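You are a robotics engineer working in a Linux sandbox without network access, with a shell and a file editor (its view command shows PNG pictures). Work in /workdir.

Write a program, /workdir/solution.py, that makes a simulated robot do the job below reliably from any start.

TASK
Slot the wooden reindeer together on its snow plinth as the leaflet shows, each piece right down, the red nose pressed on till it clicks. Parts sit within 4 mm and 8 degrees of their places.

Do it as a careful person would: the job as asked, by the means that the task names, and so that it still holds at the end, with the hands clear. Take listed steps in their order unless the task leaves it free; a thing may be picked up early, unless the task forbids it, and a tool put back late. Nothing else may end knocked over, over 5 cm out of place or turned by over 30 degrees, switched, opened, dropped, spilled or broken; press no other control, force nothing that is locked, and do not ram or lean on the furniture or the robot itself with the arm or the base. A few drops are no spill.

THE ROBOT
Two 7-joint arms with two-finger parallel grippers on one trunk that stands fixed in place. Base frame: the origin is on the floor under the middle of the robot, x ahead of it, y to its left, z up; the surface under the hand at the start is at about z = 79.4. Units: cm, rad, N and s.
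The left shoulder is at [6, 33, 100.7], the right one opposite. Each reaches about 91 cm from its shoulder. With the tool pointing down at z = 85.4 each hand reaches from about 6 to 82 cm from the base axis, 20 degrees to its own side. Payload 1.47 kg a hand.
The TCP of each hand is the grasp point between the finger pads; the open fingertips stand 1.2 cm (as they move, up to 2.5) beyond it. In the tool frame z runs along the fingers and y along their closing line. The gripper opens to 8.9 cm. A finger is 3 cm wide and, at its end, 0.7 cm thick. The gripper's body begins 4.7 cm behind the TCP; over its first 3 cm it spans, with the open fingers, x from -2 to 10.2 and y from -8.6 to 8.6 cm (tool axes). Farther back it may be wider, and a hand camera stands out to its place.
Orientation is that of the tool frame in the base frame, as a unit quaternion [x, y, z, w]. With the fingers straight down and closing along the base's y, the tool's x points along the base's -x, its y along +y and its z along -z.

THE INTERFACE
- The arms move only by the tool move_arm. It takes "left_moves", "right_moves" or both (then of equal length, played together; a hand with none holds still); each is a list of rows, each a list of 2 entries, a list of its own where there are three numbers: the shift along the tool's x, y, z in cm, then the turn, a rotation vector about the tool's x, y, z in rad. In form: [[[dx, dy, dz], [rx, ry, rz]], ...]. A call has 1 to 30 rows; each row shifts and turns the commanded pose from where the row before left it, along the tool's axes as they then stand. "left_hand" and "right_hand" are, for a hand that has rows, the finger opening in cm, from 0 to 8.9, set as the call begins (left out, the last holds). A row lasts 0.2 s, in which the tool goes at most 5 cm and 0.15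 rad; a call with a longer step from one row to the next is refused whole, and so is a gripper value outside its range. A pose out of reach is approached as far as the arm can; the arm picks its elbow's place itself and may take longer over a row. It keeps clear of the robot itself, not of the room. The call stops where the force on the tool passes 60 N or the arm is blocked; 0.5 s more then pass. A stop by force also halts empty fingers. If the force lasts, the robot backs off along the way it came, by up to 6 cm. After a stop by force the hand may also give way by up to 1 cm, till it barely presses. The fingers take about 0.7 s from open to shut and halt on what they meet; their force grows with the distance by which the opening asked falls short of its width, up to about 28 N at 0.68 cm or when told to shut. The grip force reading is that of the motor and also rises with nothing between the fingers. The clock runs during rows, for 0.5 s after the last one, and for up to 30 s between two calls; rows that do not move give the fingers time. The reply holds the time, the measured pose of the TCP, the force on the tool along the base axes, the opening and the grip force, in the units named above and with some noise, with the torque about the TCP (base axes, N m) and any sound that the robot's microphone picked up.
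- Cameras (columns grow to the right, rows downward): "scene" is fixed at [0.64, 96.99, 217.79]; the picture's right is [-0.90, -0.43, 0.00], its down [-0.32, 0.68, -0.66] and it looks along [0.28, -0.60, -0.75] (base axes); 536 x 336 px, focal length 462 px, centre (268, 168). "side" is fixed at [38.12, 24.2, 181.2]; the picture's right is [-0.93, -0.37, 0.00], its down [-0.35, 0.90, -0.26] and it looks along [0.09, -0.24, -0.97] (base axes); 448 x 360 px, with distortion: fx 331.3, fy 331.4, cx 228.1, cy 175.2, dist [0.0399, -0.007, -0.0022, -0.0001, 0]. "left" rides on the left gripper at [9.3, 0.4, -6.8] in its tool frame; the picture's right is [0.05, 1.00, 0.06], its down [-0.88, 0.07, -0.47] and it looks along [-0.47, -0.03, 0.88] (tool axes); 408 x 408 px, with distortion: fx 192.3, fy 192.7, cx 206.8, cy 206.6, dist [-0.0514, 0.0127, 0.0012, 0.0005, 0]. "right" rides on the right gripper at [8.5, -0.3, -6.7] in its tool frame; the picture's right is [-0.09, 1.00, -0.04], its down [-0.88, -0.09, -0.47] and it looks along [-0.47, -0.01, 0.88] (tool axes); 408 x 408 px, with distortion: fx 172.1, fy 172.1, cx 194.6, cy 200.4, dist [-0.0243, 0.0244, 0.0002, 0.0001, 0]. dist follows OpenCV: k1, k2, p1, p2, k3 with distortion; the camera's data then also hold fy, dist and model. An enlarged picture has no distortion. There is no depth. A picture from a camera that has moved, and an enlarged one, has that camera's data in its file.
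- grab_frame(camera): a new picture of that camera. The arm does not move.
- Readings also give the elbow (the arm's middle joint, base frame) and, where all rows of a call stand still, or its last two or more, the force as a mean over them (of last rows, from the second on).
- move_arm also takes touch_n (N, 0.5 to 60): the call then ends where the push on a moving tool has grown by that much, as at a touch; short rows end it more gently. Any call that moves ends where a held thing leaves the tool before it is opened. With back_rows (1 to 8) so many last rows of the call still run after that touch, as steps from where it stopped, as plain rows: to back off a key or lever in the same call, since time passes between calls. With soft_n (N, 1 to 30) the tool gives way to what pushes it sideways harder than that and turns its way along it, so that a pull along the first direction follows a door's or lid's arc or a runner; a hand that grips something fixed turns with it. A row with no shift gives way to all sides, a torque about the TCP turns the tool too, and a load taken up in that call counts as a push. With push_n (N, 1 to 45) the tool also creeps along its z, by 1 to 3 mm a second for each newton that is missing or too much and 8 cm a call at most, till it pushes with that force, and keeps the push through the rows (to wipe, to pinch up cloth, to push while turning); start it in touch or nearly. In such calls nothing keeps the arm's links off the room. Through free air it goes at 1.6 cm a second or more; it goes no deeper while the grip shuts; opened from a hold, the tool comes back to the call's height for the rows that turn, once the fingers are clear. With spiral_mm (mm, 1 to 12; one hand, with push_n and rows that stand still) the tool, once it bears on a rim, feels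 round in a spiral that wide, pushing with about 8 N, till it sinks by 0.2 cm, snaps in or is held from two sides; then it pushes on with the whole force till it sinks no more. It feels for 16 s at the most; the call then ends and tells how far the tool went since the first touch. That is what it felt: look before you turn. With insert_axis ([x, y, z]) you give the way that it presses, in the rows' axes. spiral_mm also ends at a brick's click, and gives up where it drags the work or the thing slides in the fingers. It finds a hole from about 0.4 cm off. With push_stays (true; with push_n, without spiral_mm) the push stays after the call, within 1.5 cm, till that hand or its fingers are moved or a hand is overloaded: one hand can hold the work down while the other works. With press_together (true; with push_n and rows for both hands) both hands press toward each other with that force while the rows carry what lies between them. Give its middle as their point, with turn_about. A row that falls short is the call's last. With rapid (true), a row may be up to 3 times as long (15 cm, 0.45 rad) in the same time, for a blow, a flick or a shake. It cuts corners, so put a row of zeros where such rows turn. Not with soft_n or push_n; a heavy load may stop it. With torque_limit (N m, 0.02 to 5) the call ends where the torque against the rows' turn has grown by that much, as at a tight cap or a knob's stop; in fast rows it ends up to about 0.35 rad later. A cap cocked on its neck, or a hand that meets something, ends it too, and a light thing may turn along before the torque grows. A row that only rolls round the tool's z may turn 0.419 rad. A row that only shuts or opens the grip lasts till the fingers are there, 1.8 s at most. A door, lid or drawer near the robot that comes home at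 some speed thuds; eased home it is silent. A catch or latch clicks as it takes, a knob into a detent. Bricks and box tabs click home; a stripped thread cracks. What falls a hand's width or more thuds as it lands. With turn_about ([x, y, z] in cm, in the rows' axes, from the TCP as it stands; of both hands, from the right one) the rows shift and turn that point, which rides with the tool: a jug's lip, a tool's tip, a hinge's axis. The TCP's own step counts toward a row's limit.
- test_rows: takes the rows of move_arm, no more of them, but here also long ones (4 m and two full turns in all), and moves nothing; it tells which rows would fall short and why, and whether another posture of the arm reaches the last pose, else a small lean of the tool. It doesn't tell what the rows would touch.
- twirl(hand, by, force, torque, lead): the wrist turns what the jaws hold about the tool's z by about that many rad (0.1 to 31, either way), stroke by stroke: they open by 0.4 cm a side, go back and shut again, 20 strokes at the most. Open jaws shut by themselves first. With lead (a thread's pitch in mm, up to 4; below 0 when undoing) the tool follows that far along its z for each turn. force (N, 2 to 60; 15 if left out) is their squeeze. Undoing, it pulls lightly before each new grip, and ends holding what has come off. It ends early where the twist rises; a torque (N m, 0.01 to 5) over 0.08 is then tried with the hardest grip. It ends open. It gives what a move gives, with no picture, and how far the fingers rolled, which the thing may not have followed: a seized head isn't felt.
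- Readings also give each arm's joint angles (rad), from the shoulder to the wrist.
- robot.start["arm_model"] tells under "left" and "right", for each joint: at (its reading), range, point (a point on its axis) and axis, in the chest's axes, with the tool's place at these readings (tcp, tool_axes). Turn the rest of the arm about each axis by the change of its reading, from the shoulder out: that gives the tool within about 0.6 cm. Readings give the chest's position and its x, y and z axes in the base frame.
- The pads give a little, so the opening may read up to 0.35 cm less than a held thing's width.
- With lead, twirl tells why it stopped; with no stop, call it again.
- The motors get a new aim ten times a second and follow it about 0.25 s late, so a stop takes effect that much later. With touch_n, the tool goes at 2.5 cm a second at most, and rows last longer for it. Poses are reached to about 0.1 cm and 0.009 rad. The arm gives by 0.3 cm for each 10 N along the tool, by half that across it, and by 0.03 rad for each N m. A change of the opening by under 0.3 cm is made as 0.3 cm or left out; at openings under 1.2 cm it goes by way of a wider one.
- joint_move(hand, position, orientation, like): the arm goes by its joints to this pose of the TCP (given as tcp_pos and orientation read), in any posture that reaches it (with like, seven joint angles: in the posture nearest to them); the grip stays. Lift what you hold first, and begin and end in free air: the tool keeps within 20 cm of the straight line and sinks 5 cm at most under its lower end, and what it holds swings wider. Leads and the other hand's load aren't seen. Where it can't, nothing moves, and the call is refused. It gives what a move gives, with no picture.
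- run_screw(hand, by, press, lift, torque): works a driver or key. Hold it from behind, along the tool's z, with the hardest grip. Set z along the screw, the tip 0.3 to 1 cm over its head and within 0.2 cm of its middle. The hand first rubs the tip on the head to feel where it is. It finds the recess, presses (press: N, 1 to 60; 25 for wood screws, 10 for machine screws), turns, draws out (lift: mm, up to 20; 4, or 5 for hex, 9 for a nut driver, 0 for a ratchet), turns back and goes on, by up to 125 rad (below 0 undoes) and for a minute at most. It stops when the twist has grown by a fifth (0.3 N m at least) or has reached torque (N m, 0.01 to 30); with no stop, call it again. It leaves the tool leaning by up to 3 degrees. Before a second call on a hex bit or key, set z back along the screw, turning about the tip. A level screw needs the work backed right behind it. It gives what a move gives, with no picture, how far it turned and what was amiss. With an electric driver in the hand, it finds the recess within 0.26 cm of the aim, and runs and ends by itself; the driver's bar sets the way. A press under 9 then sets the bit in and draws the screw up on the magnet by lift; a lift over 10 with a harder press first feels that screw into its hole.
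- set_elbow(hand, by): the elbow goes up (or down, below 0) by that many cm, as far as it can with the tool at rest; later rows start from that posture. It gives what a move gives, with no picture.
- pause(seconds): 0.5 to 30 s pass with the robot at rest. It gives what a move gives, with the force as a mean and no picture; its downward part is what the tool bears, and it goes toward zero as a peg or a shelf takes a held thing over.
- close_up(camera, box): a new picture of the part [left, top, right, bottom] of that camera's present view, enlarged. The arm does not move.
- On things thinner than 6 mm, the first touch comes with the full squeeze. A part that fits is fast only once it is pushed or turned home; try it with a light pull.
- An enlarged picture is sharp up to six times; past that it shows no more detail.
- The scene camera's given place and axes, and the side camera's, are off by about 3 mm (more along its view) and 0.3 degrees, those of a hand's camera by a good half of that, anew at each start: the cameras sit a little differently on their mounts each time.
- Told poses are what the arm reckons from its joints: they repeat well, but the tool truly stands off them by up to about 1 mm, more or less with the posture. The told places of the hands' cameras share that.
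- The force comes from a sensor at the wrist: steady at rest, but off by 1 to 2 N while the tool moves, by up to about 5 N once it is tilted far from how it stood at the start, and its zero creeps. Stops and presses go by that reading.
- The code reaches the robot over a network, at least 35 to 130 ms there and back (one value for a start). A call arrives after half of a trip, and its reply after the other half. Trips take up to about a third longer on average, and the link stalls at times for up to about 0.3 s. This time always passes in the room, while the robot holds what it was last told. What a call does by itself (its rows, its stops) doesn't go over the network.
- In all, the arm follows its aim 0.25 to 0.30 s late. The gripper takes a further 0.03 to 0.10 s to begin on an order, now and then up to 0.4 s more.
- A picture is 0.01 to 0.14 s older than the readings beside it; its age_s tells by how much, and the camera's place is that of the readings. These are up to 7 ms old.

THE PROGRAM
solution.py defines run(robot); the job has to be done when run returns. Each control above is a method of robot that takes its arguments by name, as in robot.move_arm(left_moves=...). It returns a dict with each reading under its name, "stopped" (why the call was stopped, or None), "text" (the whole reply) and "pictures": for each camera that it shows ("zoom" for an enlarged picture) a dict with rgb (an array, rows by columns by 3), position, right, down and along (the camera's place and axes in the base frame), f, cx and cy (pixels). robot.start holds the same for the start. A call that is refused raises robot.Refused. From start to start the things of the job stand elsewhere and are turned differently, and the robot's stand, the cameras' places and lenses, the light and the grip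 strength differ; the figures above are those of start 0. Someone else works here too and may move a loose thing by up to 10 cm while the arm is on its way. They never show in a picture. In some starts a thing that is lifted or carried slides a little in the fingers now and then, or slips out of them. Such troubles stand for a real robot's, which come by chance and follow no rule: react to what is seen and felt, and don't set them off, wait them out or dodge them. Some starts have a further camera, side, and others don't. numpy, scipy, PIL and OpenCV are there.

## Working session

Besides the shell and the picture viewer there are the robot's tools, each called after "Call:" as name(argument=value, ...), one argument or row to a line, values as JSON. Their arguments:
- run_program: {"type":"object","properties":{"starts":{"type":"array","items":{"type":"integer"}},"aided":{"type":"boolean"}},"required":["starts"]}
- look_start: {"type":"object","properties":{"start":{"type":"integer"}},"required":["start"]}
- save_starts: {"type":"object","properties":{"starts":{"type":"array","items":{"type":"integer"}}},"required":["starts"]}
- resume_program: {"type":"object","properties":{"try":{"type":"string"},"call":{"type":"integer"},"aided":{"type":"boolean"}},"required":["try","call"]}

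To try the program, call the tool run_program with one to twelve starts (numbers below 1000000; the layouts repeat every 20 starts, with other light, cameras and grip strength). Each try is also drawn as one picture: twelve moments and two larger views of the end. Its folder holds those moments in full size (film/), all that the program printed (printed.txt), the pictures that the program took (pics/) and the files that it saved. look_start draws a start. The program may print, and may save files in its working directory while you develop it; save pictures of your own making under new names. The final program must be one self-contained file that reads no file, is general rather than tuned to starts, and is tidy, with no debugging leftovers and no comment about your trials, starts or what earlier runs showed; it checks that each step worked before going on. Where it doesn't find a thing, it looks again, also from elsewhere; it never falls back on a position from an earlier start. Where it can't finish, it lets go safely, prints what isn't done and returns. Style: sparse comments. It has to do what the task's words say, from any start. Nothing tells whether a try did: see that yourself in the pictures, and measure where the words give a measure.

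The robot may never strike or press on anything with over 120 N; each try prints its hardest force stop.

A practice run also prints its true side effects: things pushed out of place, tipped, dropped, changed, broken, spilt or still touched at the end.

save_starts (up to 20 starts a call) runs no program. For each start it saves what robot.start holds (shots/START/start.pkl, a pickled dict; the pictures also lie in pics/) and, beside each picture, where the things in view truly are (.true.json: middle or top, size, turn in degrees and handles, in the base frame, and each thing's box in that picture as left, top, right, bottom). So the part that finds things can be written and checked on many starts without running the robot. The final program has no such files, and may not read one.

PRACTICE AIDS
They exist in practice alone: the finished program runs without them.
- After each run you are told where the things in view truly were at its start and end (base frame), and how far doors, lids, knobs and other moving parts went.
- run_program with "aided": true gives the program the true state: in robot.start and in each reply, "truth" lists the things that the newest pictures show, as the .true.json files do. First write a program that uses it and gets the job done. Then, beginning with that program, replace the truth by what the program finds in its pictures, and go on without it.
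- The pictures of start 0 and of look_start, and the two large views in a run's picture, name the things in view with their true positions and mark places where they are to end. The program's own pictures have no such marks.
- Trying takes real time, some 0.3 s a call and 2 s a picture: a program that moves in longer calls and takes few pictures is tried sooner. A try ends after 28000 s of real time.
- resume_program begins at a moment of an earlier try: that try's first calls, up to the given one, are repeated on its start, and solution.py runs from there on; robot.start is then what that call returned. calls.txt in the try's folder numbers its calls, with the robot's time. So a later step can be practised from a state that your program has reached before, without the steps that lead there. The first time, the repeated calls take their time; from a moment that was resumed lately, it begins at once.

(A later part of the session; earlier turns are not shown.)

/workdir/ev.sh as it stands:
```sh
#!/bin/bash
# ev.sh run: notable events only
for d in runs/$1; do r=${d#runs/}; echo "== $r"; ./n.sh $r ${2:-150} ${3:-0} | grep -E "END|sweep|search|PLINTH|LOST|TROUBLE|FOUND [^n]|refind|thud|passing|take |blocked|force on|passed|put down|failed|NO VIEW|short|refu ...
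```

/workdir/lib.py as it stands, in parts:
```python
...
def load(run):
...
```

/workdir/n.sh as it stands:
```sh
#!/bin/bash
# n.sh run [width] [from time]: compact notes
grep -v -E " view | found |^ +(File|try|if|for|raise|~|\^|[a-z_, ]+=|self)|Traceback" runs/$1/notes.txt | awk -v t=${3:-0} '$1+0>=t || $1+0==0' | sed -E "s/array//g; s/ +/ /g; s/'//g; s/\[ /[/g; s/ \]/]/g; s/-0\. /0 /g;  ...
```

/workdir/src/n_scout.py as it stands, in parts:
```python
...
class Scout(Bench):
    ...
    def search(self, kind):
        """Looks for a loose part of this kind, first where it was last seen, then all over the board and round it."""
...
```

```bash
cd /workdir && ./ev.sh '038_start*' 130; ./n.sh 038_start34 170 | awk '/pick saddle/{p=1} p' | head -34
```

```text
== 038_start120
 393.1 sweep left -1.65 [.01 1.1 1.61 .96 -1.19 1.86 -2.24] [.21 .71 .73 1.02 -.45 1.56 -2.47]
 587.5 END cpu 50 s 445 MB
== 038_start125
 324.1 ! left move_arm [.3 -.5 .2] heard: thud | row 23 left hand: the held thing left the tool; the commanded pose is now the mea
 324.1 LOST rib slipped out of the fingers [-16.32 -3.86 19.24]
 324.1 TROUBLE the rib slipped out of the fingers
 343.7 FOUND rib .97 [-14.15 1.15 .3] y [. -.03 1.] z [.73 -.68 -.02] true [-.06 .03 -.07] 90
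 343.7 search rib [-28.98 -4.98 -16.01 7.99] #56 cpu 56 s 422 MB
 343.7 passing 3.16 3
 374.6 take right tip [2. 0 2.19] [. 0 -1.] [-3.79 -12.18 15.21] [-.07 -.71 -.71]
 507.3 NO VIEW right
 616.8 END cpu 96 s 454 MB
== 038_start127
 475.7 NO VIEW right
 603.1 END cpu 77 s 413 MB
== 038_start128
 57.6 sweep right -14.2 [-.02 -.41 -.24 2.06 .27 1.4 -3.06] [-2.18 .71 2.42 2.56 .01 .37 2.53]
 81.5 sweep right -11.51 [-.02 -.4 -.24 1.98 .27 1.45 -3.04] [-2.15 .75 2.45 2.43 -.09 .52 2.65]
 235.2 LOST nose slipped out of the fingers [3.12 -17.67 23.32]
 235.2 TROUBLE the nose slipped out of the fingers
 245.6 ! right move_arm [-.8 .5 .8] heard: thud
 254.8 FOUND tail .96 [21.82 -13.45 .28] y [-.05 -.02 1.] z [.86 -.51 .04] true [.11 -.13 .07] 90
 254.8 search nose [-8.92 15.08 -29.44 -5.44] #44 cpu 32 s 459 MB
 269.6 search nose [-14 14 -22 8] #51 cpu 33 s 459 MB
 279.0 search nose [4 37 -20 8] #58 cpu 33 s 459 MB
 290.4 search nose [-36 -14 -16 9] #65 cpu 34 s 459 MB
 298.2 roll None None
 315.6 put down nose [-. . 1.] [. . -1.]
 345.5 roll left [47.87 2.25 85.38]
 372.0 roll left [47.84 1.59 85.39]
 400.8 NO VIEW left
 506.6 search rib [-14 14 -22 8] #87 cpu 42 s 459 MB
 655.3 passing 3.59 1
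 689.5 take left tip [-.14 0 3.38] [.72 0 -.7] [-3.92 -12.44 15.65] [-.07 .7 -.71]
 824.8 END cpu 75 s 527 MB
== 038_start129
 496.6 sweep right -1.75 [.28 .57 .62 1.08 -.47 1.26 .6] [-2.2 .83 2.51 2.17 -.45 1.69 -2.01]
 607.4 END cpu 57 s 445 MB
== 038_start137
 66.7 sweep right -10.71 [.04 -.45 .16 2.24 .18 1.12 -3.06] [-1.41 .85 1.88 2.38 -1.48 .47 -2.19]
 90.3 sweep right -9.17 [.04 -.45 .15 2.19 .18 1.18 -3.05] [-1.41 .92 2.02 2.32 -1.33 .63 -2.31]
 158.6 sweep right -2.08 [-.34 -.34 .78 2.39 1.32 .32 2.05] [-.95 .81 1.71 2.13 -1.59 .6 -1.99]
 467.2 NO VIEW right
 563.3 ! right move_arm [-1. -.2 .2] heard: thud | row 9 right hand: the held thing left the tool; the commanded pose is now the m
 563.3 LOST antlers slipped out of the fingers [26.11 -5.28 28.41]
 563.3 TROUBLE the antlers slipped out of the fingers
 587.0 FOUND antlers .85 [23.01 -5.31 3.89] y [. -1. -.01] z [-.84 -.01 .55] true [.11 -.03 -.05] 57
 587.0 search antlers [13.25 37.25 -17.1 6.9] #88 cpu 83 s 647 MB
 648.2 piece antlers #92 .46 [. 0 . 0 0 -.] 35 [6 .1 75 .47] true [-2.1  .47 2.1] 5
 720.0 END cpu 104 s 647 MB
== 038_start14
 117.0 sweep right -10.92 [1.42 -.86 -1.13 2.49 -.85 .34 -2.82] [-1.27 .85 1.86 2.3 -1.31 .45 -2.29]
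 118.0 sweep right -6.41 [1.43 -.91 -1.01 2.39 -.78 .52 -2.83] [-1.26 .9 1.99 2.22 -1.19 .61 -2.38]
 210.6 roll None None
 226.5 put down nose [. . 1.] [. . -1.]
 270.1 roll left [50.42 6.88 82.45]
 300.6 NO VIEW left
 378.6 search rib [-14 14 -22 8] #45 cpu 32 s 430 MB
 577.4 sweep right -1.9 [.25 .59 .74 1.06 -.65 1.3 -2.13] [-2.17 .83 2.51 2.13 -.46 1.72 -2.]
 695.0 END cpu 58 s 441 MB
== 038_start34
 211.7 roll None None
 226.0 put down nose [. . 1.] [. . -1.]
 269.5 roll left [50.18 2.32 82.27]
 302.5 NO VIEW left
 389.4 search rib [-14 14 -22 8] #45 cpu 32 s 447 MB
 471.7 ! left move_arm [.1 0 -.4] heard: thud | row 27 left hand: the held thing left the tool; the commanded pose is now the meas
 471.7 LOST rib slipped out of the fingers [-14.3 -2.32 18.98]
 471.7 TROUBLE the rib slipped out of the fingers
 498.6 FOUND rib .89 [-14.82 -7.49 .88] y [.07 -.21 .97] z [-.33 .92 .22] true [-.08 -.02 .05] 79
 498.6 search rib [-25.97 -1.97 -14.26 9.74] #66 cpu 45 s 456 MB
 498.6 passing 3.23 2
 507.4 sweep left -1.92 [1.42 -.39 -1.16 1.83 -.12 1.25 -2.97] [-1.8 .55 2.17 2.33 -.47 .3 -.27]
 529.6 take right tip [-2.33 0 1.81] [. 0 -1.] [-4.67 -11.27 15.95] [-.06 -.81 -.58]
 665.5 TROUBLE the saddle does not sit right
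 698.0 sweep right -5.13 [-1.45 .92 2.09 2.1 -.76 .95 -2.47] [.31 .58 .91 1.27 -1.36 1.63 1.07]
 713.1 LOST saddle was missed by the fingers [-.37 .1 13.08]
 713.1 TROUBLE the saddle was missed by the fingers
 714.8 sweep right -2.46 [.35 .59 .88 1.24 -1.35 1.63 1.07] [-2.14 .83 2.51 2.08 -.46 1.76 -1.99]
 761.0 search saddle [-12.36 11.64 -11.9 12.1] #105 cpu 90 s 587 MB
 790.1 search saddle [-14 14 -22 8] #109 cpu 97 s 608 MB
 805.1 search saddle [4 37 -20 8] #113 cpu 102 s 625 MB
 827.1 search saddle [-36 -14 -16 9] #117 cpu 107 s 625 MB
 842.1 search saddle [4 37 2 22] #121 cpu 111 s 625 MB
 860.4 search saddle [-36 4 2 22] #125 cpu 115 s 638 MB
 874.9 search saddle [30 50 -24 12] #129 cpu 120 s 641 MB
 887.6 search saddle [-52 -30 -24 12] #133 cpu 126 s 652 MB
 905.1 search saddle [-10 18 -19 11] #137 cpu 149 s 673 MB
 937.1 search saddle [8 41 -17 11] #141 cpu 171 s 691 MB
 974.6 search saddle [-32 -10 -13 12] #145 cpu 190 s 691 MB
 974.6 TROUBLE the saddle was not found
1003.2 sweep right -9.29 [.87 -.68 -.74 2.17 -.23 1.16 -3.01] [-2.17 .83 2.51 2.12 -.46 1.72 -2.]
1004.7 sweep right -2.15 [1.1 -.76 -.79 1.98 -.37 1.35 -2.86] [-2.01 .82 2.5 1.92 -.48 1.89 -1.94]
1008.1 END cpu 191 s 691 MB
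 599.4 pick saddle left faces .82 tip [2.33 0 2.68] [. -1. .] [. 0 -1.] z [0 0 -1.]
 608.9 confirm saddle #77 .63 [81] [0 .07 .01 -.32 0 .12]
 613.5 grip .65 .61 [-.3 -.1 -.3] [-.04 -.02 .07]
 615.7 confirm plinth #78 .98 [368] [-.02 -.04 0 .28 .06 -.26]
 622.5 elbow left [.06 .94 1.23 .85 -.89 1.76 -2.38] [.21 .75 .69 .89 -.45 1.62 -2.52]
 624.0 support #79 [228 .98 222 .95] [[.05 -.09 .03 -.23 .08 .07]] [.02 .01 -.01]
 624.0 piece saddle #80 .95 [-.1 -.06 -.13 0 -.13 .] 0 [8 .15 109 .99] true [.11 0  -.13] 0
 626.2 support #81 [174 .97 203 .94] [[-.01 -.01 .03 -.21 .08 .03]] [.03 0 -.02]
 626.2 piece saddle #82 .92 [-.02 -.03 .04 0 -.12 -.] 0 [14 .35 117 .97] true [.11 0  -.05] 0
 633.1 ! left move_arm [-.1 .1 .6] row 15 left hand: touch
 634.8 ! left move_arm [-.3 -.1 1.1] row 5 left hand: touch
 634.8 down [.14 1.74 .01] [-.09 .12 1.74 .36 .21 .15]
 638.0 support #83 [177 .88 170 .93] [[-.02 -.03 .04 -.25 .08 .16]] [.03 .01 -.01]
 638.0 piece saddle #84 .91 [-.02 1.1 -.09 26.76 1.89 .53] 28 [78 .85 126 .95] true [.02 -.05 -.02] 28
 638.0 SEATED saddle .22 1.39 27.2
 652.4 support #85 [162 .86 176 .9] [[-.17 .02 .03 -.09 .08 -.3]] [.05 -.03 -.]
 652.4 piece saddle #86 .87 [-.05 .86 .73 12.52 -.59 .15] 0 [114 .81 119 .92] true [0  -.02 -.05] 40
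 652.4 SEATED saddle .4 1.48 39.67
 661.1 ! left move_arm [-.6 -.3 2.3] row 20 left hand: touch
 665.5 support #87 [156 .97 198 .93] [[-.05 -.01 .03 -.12 .07 -.05]] [.03 -.01 -.02]
 665.5 piece saddle #88 .96 [.05 -.18 .67 -11.32 -.65 -.36] 0 [118 .97 126 .95] true [-.02 -.07 -.05] 28
 665.5 SEATED saddle .24 1.38 28.32
 665.5 TROUBLE the saddle does not sit right
 678.9 support #89 [201 .99 147 .99] [[-.08 -.03 0  0  0  -.37]] [-.01 .01 -.01]
 678.9 piece legs #90 .98 [.07 .03 .02 .01 -.11 .12] 0 [255 .98 247 .98] true [-.04 -.02 -.02] 0
 678.9 SEATED front legs .05 .07 .06
 678.9 support #91 [96 .98 205 1.0] [[.03 .01 0  0  0  -.04]] [0 -.02 -.02]
 678.9 piece legs #92 .99 [.06 .08 .02 .42 -.33 -.03] 0 [255 1.0 236 .97] true [-.05 .03 -.01] 0
 678.9 SEATED hind legs .04 .07 .09
 678.9 support #93 [223 .93 240 .93 192 .89 156 .98] [[.05 .07 .01 .08 -.03 .1] [.05 .08 0  .44 -.08 .02]] [-.01 0 -.02]
 678.9 piece body #94 .8 [.02 -.08 .04 -.63 .1 .13] 0 [353 .9 373 .7] true [.02 -.02 -.02] 0
 678.9 SEATED body .06 .05 .54
 687.1 pick saddle right faces 3.06 tip [2.61 0 2.07] [. 1. .] [-.72 0 -.7] z [.69 -.4 -.61]
 687.1 crowded right
```

```bash
cd /workdir && python3 - <<'EOF'
import glob,re
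n=0
for f in sorted(glob.glob('runs/03[1-8]*/notes.txt')):
    kind=None;out=[]
    for l in open(f):
        m=re.search(r' pick (\w+)',l)
        if m: kind=m[1]
        m=re.match(r' *([\d.]+) down \[([^\]]*)\](.*)',l)
        if m:
            v=[float(x) for x in m[2].split()];n+=1
            if v[1]>0.2 and kind!='nose' or v[1]>0.5: out.append('%s %s %s'%(kind,v[:2],re.sub(' +',' ',m[3])))
    if out: print(f[5:-10],'; '.join(out)[:230])
print(n)
EOF
grep -h " down \[" runs/038_*/notes.txt | awk '{print}' | sed -E 's/ +/ /g' | cut -d']' -f2 | head -45 | paste - - -
```

```text
031_start102 None [0.13, 1.12] ; None [0.07, 1.16] ; None [0.04, 1.11] 
031_start108 None [0.02, 0.27] 
031_start109 None [0.11, 0.23] 
031_start111 None [0.09, 1.12] ; None [0.07, 0.26] 
031_start117 None [0.06, 0.21] 
034_start0 legs [0.04, 1.2] ; legs [0.11, 1.2] 
034_start1 legs [0.04, 1.16] ; legs [0.08, 1.17] ; legs [0.09, 1.12] ; legs [0.11, 1.19] ; legs [0.01, 1.19] ; legs [0.02, 1.21] ; legs [0.03, 1.15] ; legs [0.04, 1.17] 
034_start102 legs [0.02, 1.12] 
034_start12 legs [0.04, 1.27] 
034_start34 legs [0.04, 1.13] ; legs [0.07, 1.23] 
036_start0 nose [0.06, 0.61] ; nose [0.1, 0.97] 
036_start1 legs [0.11, 1.09] 
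036_start120 legs [0.09, 1.11] ; legs [0.08, 1.18] ; legs [0.01, 1.17] 
036_start124 legs [0.16, 1.13] 
036_start126 legs [0.05, 1.12] 
036_start14 legs [0.06, 1.16] 
036_start20 legs [0.05, 1.16] ; legs [0.09, 1.19] ; legs [0.08, 1.17] ; legs [0.05, 1.19] ; legs [0.05, 1.19] ; legs [0.04, 1.22] 
037_start125 legs [0.12, 1.23] ; legs [0.11, 1.16] ; legs [0.1, 1.19] ; legs [0.12, 1.22] ; legs [0.05, 1.18] ; legs [0.05, 1.19] 
038_start127 body [0.07, 1.45]  [-0.08 0.01 1.45 -0.15 0.44 0.23]
038_start128 legs [0.06, 1.25]  [-0.06 -0.01 1.25 -0.11 0.07 -0.33]
038_start137 legs [0.07, 1.27]  [ 0.04 -0.06 1.27 0.18 0.2 -0.16]
038_start34 saddle [0.14, 1.74]  [-0.09 0.12 1.74 0.36 0.21 0.15]
336
 [-0.01 -0.06 -0.01 -0.1 -0.04 -0.08	 [ 0.08 -0.01 0.04 -0.35 -0.23 0.09	 [0.02 0.08 0.01 0.36 0.27 0.03
 [ 0.02 0.02 0.24 -0.12 -0.28 -0.18	 [ 0.03 -0.01 -0.01 0.37 0.1 0.19	 [ 0. -0.04 0.01 0.3 -0.12 -0.17
 [ 0.03 -0.04 -0.06 -0.02 -0.26 0.08	 [-0.03 -0.06 -0.07 -0.09 0.18 -0.01	 [ 0.01 -0.07 -0.03 -0.09 0.03 0.04
 [-0.08 0.01 -0.08 -0.13 -0.27 0.13	 [ 0.08 0.05 0.02 -0.01 -0.12 0.04	 [ 0.03 0.05 0.01 -0.15 0.14 0.19
 [-0.07 -0.01 0.04 0.04 -0.01 -0.17	 [ 0.09 0.04 0.18 0.17 -0.12 -0.04	 [-0.08 0.13 -0.03 -0.37 0.16 -0.24
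 [ 0.03 -0.09 -0.01 -0.07 -0.4 -0.03	 [-0.04 -0.05 -0.01 -0.3 -0.03 0.1 	 [-0. -0.13 -0.09 0.18 0.2 0.09
 [ 0.06 -0.05 -0.03 -0.14 -0.19 0.33	 [ 0.08 0.04 -0.02 0.06 0.14 0.18	 [ 0. 0.02 0.01 -0. 0.28 0.25
 [ 0.02 -0.02 0.01 -0.24 -0.04 -0.02	 [-0.08 0.01 1.45 -0.15 0.44 0.23	 [ 0.01 0.04 0.15 -0.31 -0.19 -0.17
 [-0.01 0.11 -0.02 0.05 -0.11 0.19	 [ 0.06 0.02 -0. -0.11 -0.18 0.15	 [-0.01 0.09 -0.1 -0.01 0.03 -0.13
 [-0.01 0.02 -0.15 0.16 0.44 0.1 	 [ 0.01 -0.07 0.05 0.18 -0.04 -0.09	 [-0.04 -0.03 -0. 0.04 -0.13 -0.37
 [ 0.04 0.06 -0.01 0.01 0.2 -0.11	 [-0.06 -0.01 1.25 -0.11 0.07 -0.33	 [-0.06 -0. -0. -0.11 -0.01 0.19
 [-0.12 0.03 0.06 0.05 0.03 0.19	 [-0.07 0. 0.2 0.07 0.19 0.09	 [ 0.07 -0.13 -0.05 -0.41 0.06 -0.25
 [ 0.07 -0.08 -0.07 0.08 -0.11 0.33	 [ 0.04 -0.04 0.01 0.23 0.02 -0.01	 [ 0.01 0. -0.15 0.04 0.3 0.04
 [-0.12 -0.03 -0.02 -0.1 0.29 0.13	 [ 0.01 0.08 -0.04 -0.17 0.07 -0.17	 [-0.02 -0.02 0.02 -0.11 0.13 -0.06
 [-0.01 -0.02 -0.06 0.04 -0.19 -0.23	 [-0.03 0.02 -0.02 0.13 0.39 -0.09	 [ 0.05 0.06 0.34 -0.18 -0.04 0.17
```

```bash
cd /workdir && ./n.sh 038_start34 170 687 | head -9; ./n.sh 038_start127 170 | awk '/down \[.07 1.45/{p=1} p' | head -9;  ./n.sh 038_start137 170 587 | grep -v support | head -32
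```

```text
 687.1 pick saddle right faces 3.06 tip [2.61 0 2.07] [. 1. .] [-.72 0 -.7] z [.69 -.4 -.61]
 687.1 crowded right
 698.0 sweep right -5.13 [-1.45 .92 2.09 2.1 -.76 .95 -2.47] [.31 .58 .91 1.27 -1.36 1.63 1.07]
 706.7 confirm saddle #95 .86 [66] [-.01 -.03 .02 -.08 -.08 -.08]
 710.5 ! right move_arm [.3 -.7 .1] row 15 right hand: touch
 710.5 grip 1.94 .61 [.3 -.7 .1] [.05 .75 1.22]
 713.1 LOST saddle was missed by the fingers [-.37 .1 13.08]
 713.1 TROUBLE the saddle was missed by the fingers
 713.1 crowded left
 190.6 down [.07 1.45 .01] [-.08 .01 1.45 -.15 .44 .23]
 193.8 support #23 [172 .92 68 .79 276 .8 214 .9] [[.  -.02 -.03 -.08 .01 -.05] [.02 .03 -.04 .28 -.01 -.06]] [.01 .01 .02]
 193.8 piece body #24 .79 [.1 0 -1.38 .28 -.69 -.32] 10 [268 .93 450 .71] true [.01 .08 -.01] 0
 193.8 SEATED body .01 .07 .3
 209.9 FOUND nose 1.0 [11.31 -15.48 .8] y [. 1. .] z [. 0 1.] true [-.08 .03 .01] 0
 209.9 hole .0 -8.16 [.67 -.73 .1] 95.77 true [-.08 .03 .01] 0 #25
 209.9 crowded left
 225.8 pick nose right ball .0 tip [. 0 .2] [-.5 .87 .] [. 0 -1.] z [. 0 -1.]
 229.9 confirm nose #26 1.0 [48] [.02 .06 0 0 . -.]
 587.0 FOUND antlers .85 [23.01 -5.31 3.89] y [. -1. -.01] z [-.84 -.01 .55] true [.11 -.03 -.05] 57
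 587.0 search antlers [13.25 37.25 -17.1 6.9] #88 cpu 83 s 647 MB
 617.8 pick antlers right faces 2.06 tip [-.58 0 2.01] [. 1. .] [1. 0 -.02] z [.13 .51 -.85]
 627.5 confirm antlers #89 .88 [247] [.02 .01 0 -.27 .04 -.05]
 632.6 grip .62 .62 [-.9 .1 .] [.04 .06 .12]
 634.0 confirm plinth #90 .97 [198] [.01 .07 .02 .58 -.01 .08]
 648.2 piece antlers #92 .46 [. 0 . 0 0 -.] 35 [6 .1 75 .47] true [-2.1  .47 2.1] 5
 661.4 piece antlers #94 .71 [-.34 -.01 -.84 0 24.23 .] 19 [58 .74 36 .67] true [-.47 .07 .84] 5
 667.8 piece antlers #96 .95 [2.43 .01 -.21 0 -19.52 -.] 17 [35 1.0 331 .94] true [.07 -.04 .08] 20
 672.0 piece antlers #98 .98 [.04 .01 .18 0 -.83 .] 0 [71 .96 217 .99] true [.03 0  .15] 1
 679.2 ! right move_arm [. -.7 .3] row 14 right hand: touch
 679.2 down [.05 .17 .01] [.06 -.01 .17 .21 -.59 -.17]
 683.0 piece antlers #100 .98 [.03 -.04 -.09 -.03 .6 .44] 0 [193 .98 456 .97] true [.06 -.08 .11] 0
 683.0 SEATED antlers .04 .05 .48
 698.8 piece legs #102 .99 [-.04 -.1 .03 -.53 .4 .18] 0 [228 1.0 215 .99] true [.11 0  .03] 0
 698.8 SEATED front legs .05 .1 .26
 698.8 piece legs #104 .99 [.1 .08 .02 .45 -.34 -.54] 0 [207 .99 214 .99] true [.06 -.08 .02] 0
 698.8 SEATED hind legs .02 .08 .15
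 698.8 piece body #106 .74 [.07 -.07 .05 -.53 -.15 -.31] 0 [221 .87 271 .63] true [.06 -.05 .01] 0
 698.8 SEATED body .08 .07 .68
 698.8 piece nose #108 1.0 [-.01 0 .05 0 . -.] 0 [38 1.0 21 1.0] true [.14 .03 -.13] 0
 698.8 SEATED nose .05 .05 .0
 698.8 piece rib #110 .82 [0 .02 0 .22 .3 .09] 0 [96 .85 97 .79] true [.09 -.02 -.02] 0
 698.8 SEATED front rib .0 -.03 .6
 698.8 piece rib #112 .93 [.01 .02 -.01 .38 .42 .17] 0 [96 .96 114 .91] true [.12 0  .] 0
 698.8 SEATED hind rib .04 .0 .07
 698.8 piece saddle #114 .86 [-.08 -.04 -.02 -.33 .93 -.21] 0 [120 .94 116 .78] true [.11 -.03 -.] 0
 698.8 SEATED saddle .01 -.0 1.03
 698.8 piece tail #116 .97 [0 -.06 .06 -.1 .52 .82] 0 [100 .95 96 1.0] true [.08 .02 .1] 0
 698.8 SEATED tail .03 -.05 1.04
 698.8 piece ears #118 .88 [.04 -.04 .01 .22 .05 -3.11] 0 [104 .84 160 .91] true [.1  -.04 .02] 0
 698.8 SEATED ears .06 .03 3.04
```

```bash
cd /workdir && awk '$1+0>=215 && $1+0<=292' runs/038_start128/notes.txt | grep -v -E "confirm (body|antlers|saddle|rib|ears)" | sed -E 's/ +/ /g' | cut -c1-170; cat > j4.py <<'EOF'
import pickle,sys,numpy as np
np.set_printoptions(precision=2,suppress=True,linewidth=200)
run, t0, t1 = sys.argv[1], float(sys.argv[2]), float(sys.argv[3])
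d = pickle.load(open(f'runs/{run}/log.pkl', 'rb')); B=np.linalg.inv(d['fits'][0]['things'][0][1])
for i,c in enumerate(d['calls']):
    if t0<=c['t']<=t1: print(i,c['t'],c['control'],c['side'],(B@c['T'])[:3,3],(B@c['T'])[:3,2],c['width'],c['q'])
EOF
python3 j4.py 038_start128 220 247
```

```text
 215.9 view right 0 [ -8.09 -27.7 22.01] [ 0. 0. -1.] [-1.27 -0.33 1.93 1.77 0.33 1.27 -2.56]
 215.9 FOUND nose 1.0 [ 3.16 -17.66 0.69] y [0. 1. 0.] z [0. 0. 1.] ('true', array([ 0.08, -0.13, -0.12]), 0)
 215.9 hole 0.0 -7.29 [ 0.67 -0.73 0.1 ] 95.77 ('true', array([ 0.08, -0.13, -0.12]), 0) #29
 215.9 crowded left
 223.1 view left 1 [ -7.96 -20.92 32.53] [ 0.43 -0.71 -0.55] [-1.86 0.58 2.46 2.53 0.43 0.17 -1.78]
 223.1 pick nose right ball 0.0 tip [0. 0. 0.26] [0. 1. 0.] [ 0. 0. -1.] z [ 0. 0. -1.]
 227.5 confirm nose #30 1.0 [48] [-0.03 -0.05 -0.03 0. 0. 0. ]
 231.2 grip 2.0 2.03 [-0.1 0.1 0.6] [-0.05 -0.04 -0.02]
 232.6 confirm plinth #31 0.98 [310] [-0.07 0.03 0.03 0.23 -0.01 0.02]
 235.2 LOST nose slipped out of the fingers [ 3.12 -17.67 23.32]
 235.2 TROUBLE the nose slipped out of the fingers
 239.7 view left 0 [-16.87 -17.65 19.8 ] [ 0.33 -0.53 -0.78] [-1.43 0.56 1.91 2.28 -0.29 0.49 -2.75]
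 245.6 ! right move_arm [-0.8 0.5 0.8] heard: thud
 245.6 view right 0 [ 19.52 -17.65 19.8 ] [ 0.42 0.7 -0.57] [-1.64 1.12 1.9 2.44 -0.7 0.5 -2.8 ]
 245.6 support #32 [(216, 1.0), (152, 0.97)] [array([-0.05, -0.01, 0. , 0. , 0. , 0.09])] [-0.04 -0.01 -0.04]
 245.6 piece legs #33 0.98 [-0.06 -0.07 0.04 -0.14 0.11 0.17] 0 [(274, 0.97), (285, 0.99)] ('true', array([ 0.05, -0.16, 0.15]), 0)
 245.6 SEATED front legs 0.06 0.07 0.28
 245.6 support #34 [(127, 0.98), (189, 0.99)] [array([ 0.05, 0.01, 0. , 0. , 0. , -0.18])] [-0.03 -0.07 -0.07]
 245.6 piece legs #35 0.97 [-0.06 -0.07 0.05 -0.09 -0.19 0.33] 0 [(296, 0.96), (249, 0.98)] ('true', array([ 0.07, -0.15, 0.14]), 0)
 245.6 SEATED hind legs 0.01 0.06 0.22
 245.6 support #36 [(186, 0.98), (215, 0.94), (241, 0.93), (226, 0.96)] [array([-0.02, 0.02, -0.01, -0.08, 0.03, 0.1 ]), array([-0.01, -0. , -0. , 0.04, -0.08, 0.13])] [-
 245.6 piece body #37 0.86 [ 0.07 -0.1 -0.04 -0.95 -0.16 -0.1 ] 0 [(436, 0.97), (477, 0.77)] ('true', array([ 0.06, -0.11, 0.01]), 0)
 245.6 SEATED body 0.04 0.05 0.81
 249.8 view right 0 [ 3.12 -17.22 38.56] [-0.24 0. -0.97] [-0.08 0.65 1.16 0.87 -0.44 2.08 -2.31]
 252.2 view right 0 [ -9.04 -33.44 32.47] [ 0.05 -0.12 -0.99] [-0.21 0.25 1.35 1.52 -0.35 1.65 -1.97]
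 254.8 view right 0 [ 15.28 -33.44 32.47] [ 0.11 0.24 -0.97] [-0.04 -0.64 0.28 2.21 0.39 1.41 -3.06]
 254.8 confirm tail #43 0.25 [44, 72, 48] [-0.11 -0.15 -0. 0.34 -0.03 -0.72]
 254.8 FOUND tail 0.96 [ 21.82 -13.45 0.28] y [-0.05 -0.02 1. ] z [ 0.86 -0.51 0.04] ('true', array([ 0.11, -0.13, 0.07]), 90)
 254.8 search nose [ -8.92 15.08 -29.44 -5.44] #44 cpu 32 s, 459 MB
 260.0 view right 0 [ 0. -10.13 38.56] [-0.1 0.27 -0.96] [ 0.01 0.3 0.41 1.21 0.18 1.64 -1.74]
 260.0 crowded right
 265.9 elbow right [ 0.54 0.41 0.58 1.13 -0.49 1.78 -2.04] [ 0.31 0.54 1.02 1.09 -0.71 1.88 -1.93]
 267.2 view right 0 [-12.16 -26.34 32.47] [ 0.16 -0.23 -0.96] [ 0.32 0.52 0.99 1.1 -0.69 1.87 -1.94]
 269.6 view right 0 [ 12.16 -26.34 32.47] [ 0.17 0.23 -0.96] [-0.26 -0.45 0.5 2.04 0.41 1.3 -3.06]
 269.6 confirm tail #50 0.94 [74, 120] [-0.01 0.02 -0.02 -0. 0.18 0.01]
 269.6 search nose [-14 14 -22 8] #51 cpu 33 s, 459 MB
 272.5 elbow right [-0.26 0.48 0.49 0.91 -0.02 1.98 -2.46] [-0.47 0.57 0.93 0.9 -0.25 2. -2.34]
 273.8 view right 0 [20.77 -9.12 38.56] [-0.21 0.16 -0.97] [-0.46 0.57 0.92 0.9 -0.24 2. -2.34]
 276.1 view right 0 [ 8.61 -25.33 32.47] [ 0.08 -0.12 -0.99] [-0.63 -0.36 0.98 1.82 0.16 1.48 -2.8 ]
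 279.0 view right 0 [ 32.93 -25.33 32.47] [ 0.18 0.33 -0.93] [ 0.02 -0.42 -0.28 2.08 0.26 1.37 -3.06]
 279.0 confirm tail #57 0.96 [106, 104, 99] [-0.02 0.06 0.05 0.29 0.64 0.04]
 279.0 search nose [ 4 37 -20 8] #58 cpu 33 s, 459 MB
 282.4 elbow left [-2.46 -0.44 2.17 1.07 0.46 1.84 -2.28] [-0.66 0.5 1.14 1.08 -0.36 1.81 -1.81]
 285.2 view left 0 [-25.33 -6.59 38.56] [-0.03 -0.1 -0.99] [-0.68 0.51 1.18 1.08 -0.38 1.81 -1.8 ]
 288.0 view left 0 [-13.17 -22.8 32.47] [ 0.17 0.23 -0.96] [-1.04 0.17 1.8 1.64 -0.45 1.58 -2.29]
 290.4 view left 0 [-37.49 -22.8 32.47] [ 0.16 -0.23 -0.96] [-1.57 1.03 2.21 1.93 -0.72 1.6 -2.54]
 290.4 confirm tail #64 0.0 [] [-0. 0. 0. -0. -0. 0.]
 290.4 FOUND nose 0.85 [-27.61 -5.82 0.84] y [0. 1. 0.] z [0. 0. 1.] ('true', array([ 0.13, 0.02, -0.07]), 74)
 290.4 search nose [-36 -14 -16 9] #65 cpu 34 s, 459 MB
89 220.0 move_arm right [ 32.17 -24.58  26.97] [ 0. -0. -1.] 8.84 [-1.9   0.98  2.45  2.09 -0.59  1.86 -1.82]
90 223.1 move_arm left [ -9.47 -13.85  24.62] [ 0.71  0.45 -0.54] 8.87 [-1.86  0.58  2.46  2.53  0.43  0.17 -1.78]
91 225.9 move_arm right [  3.06 -17.61  10.25] [-0.  0. -1.] 3.24 [-1.56  0.07  2.18  2.14 -0.06  1.03 -0.91]
92 227.5 move_arm right [  3.17 -17.65   6.84] [-0.01  0.   -1.  ] 3.24 [-1.54 -0.    2.15  2.2   0.01  0.93 -0.96]
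93 230.0 move_arm right [  3.2  -17.78   2.7 ] [ 0.01  0.   -1.  ] 3.24 [-1.62 -0.11  2.22  2.25  0.12  0.83 -1.04]
94 231.2 move_arm right [  3.17 -17.77   2.74] [ 0.01  0.   -1.  ] 2.0 [-1.62 -0.11  2.22  2.25  0.12  0.83 -1.04]
95 232.6 move_arm right [  3.1  -17.73   5.21] [ 0.01  0.   -1.  ] 2.0 [-1.59 -0.05  2.19  2.22  0.05  0.9  -0.98]
96 235.2 move_arm right [  3.1  -17.68  25.27] [ 0.01  0.   -1.  ] 0.07 [-1.54  0.14  2.23  1.76 -0.12  1.48 -0.85]
97 238.3 move_arm left [-12.91  -7.74  18.86] [ 0.52  0.34 -0.78] 8.87 [-1.46  0.52  1.94  2.28 -0.24  0.49 -2.78]
98 239.7 move_arm left [-12.87  -7.86  18.55] [ 0.53  0.34 -0.78] 8.87 [-1.43  0.56  1.91  2.28 -0.29  0.49 -2.75]
99 240.8 move_arm right [  3.1  -17.76  31.97] [ 0.01  0.   -1.  ] 0.0 [-1.5   0.06  2.16  1.51 -0.06  1.67 -0.91]
100 243.7 joint_move right [14.43 -8.34 31.96] [-0.7   0.42 -0.58] 0.0 [-1.63  1.04  2.13  2.23 -0.5   0.71 -2.8 ]
101 245.6 move_arm right [14.4  -8.44 21.14] [-0.71  0.41 -0.57] 8.87 [-1.64  1.12  1.9   2.44 -0.7   0.5  -2.8 ]
```

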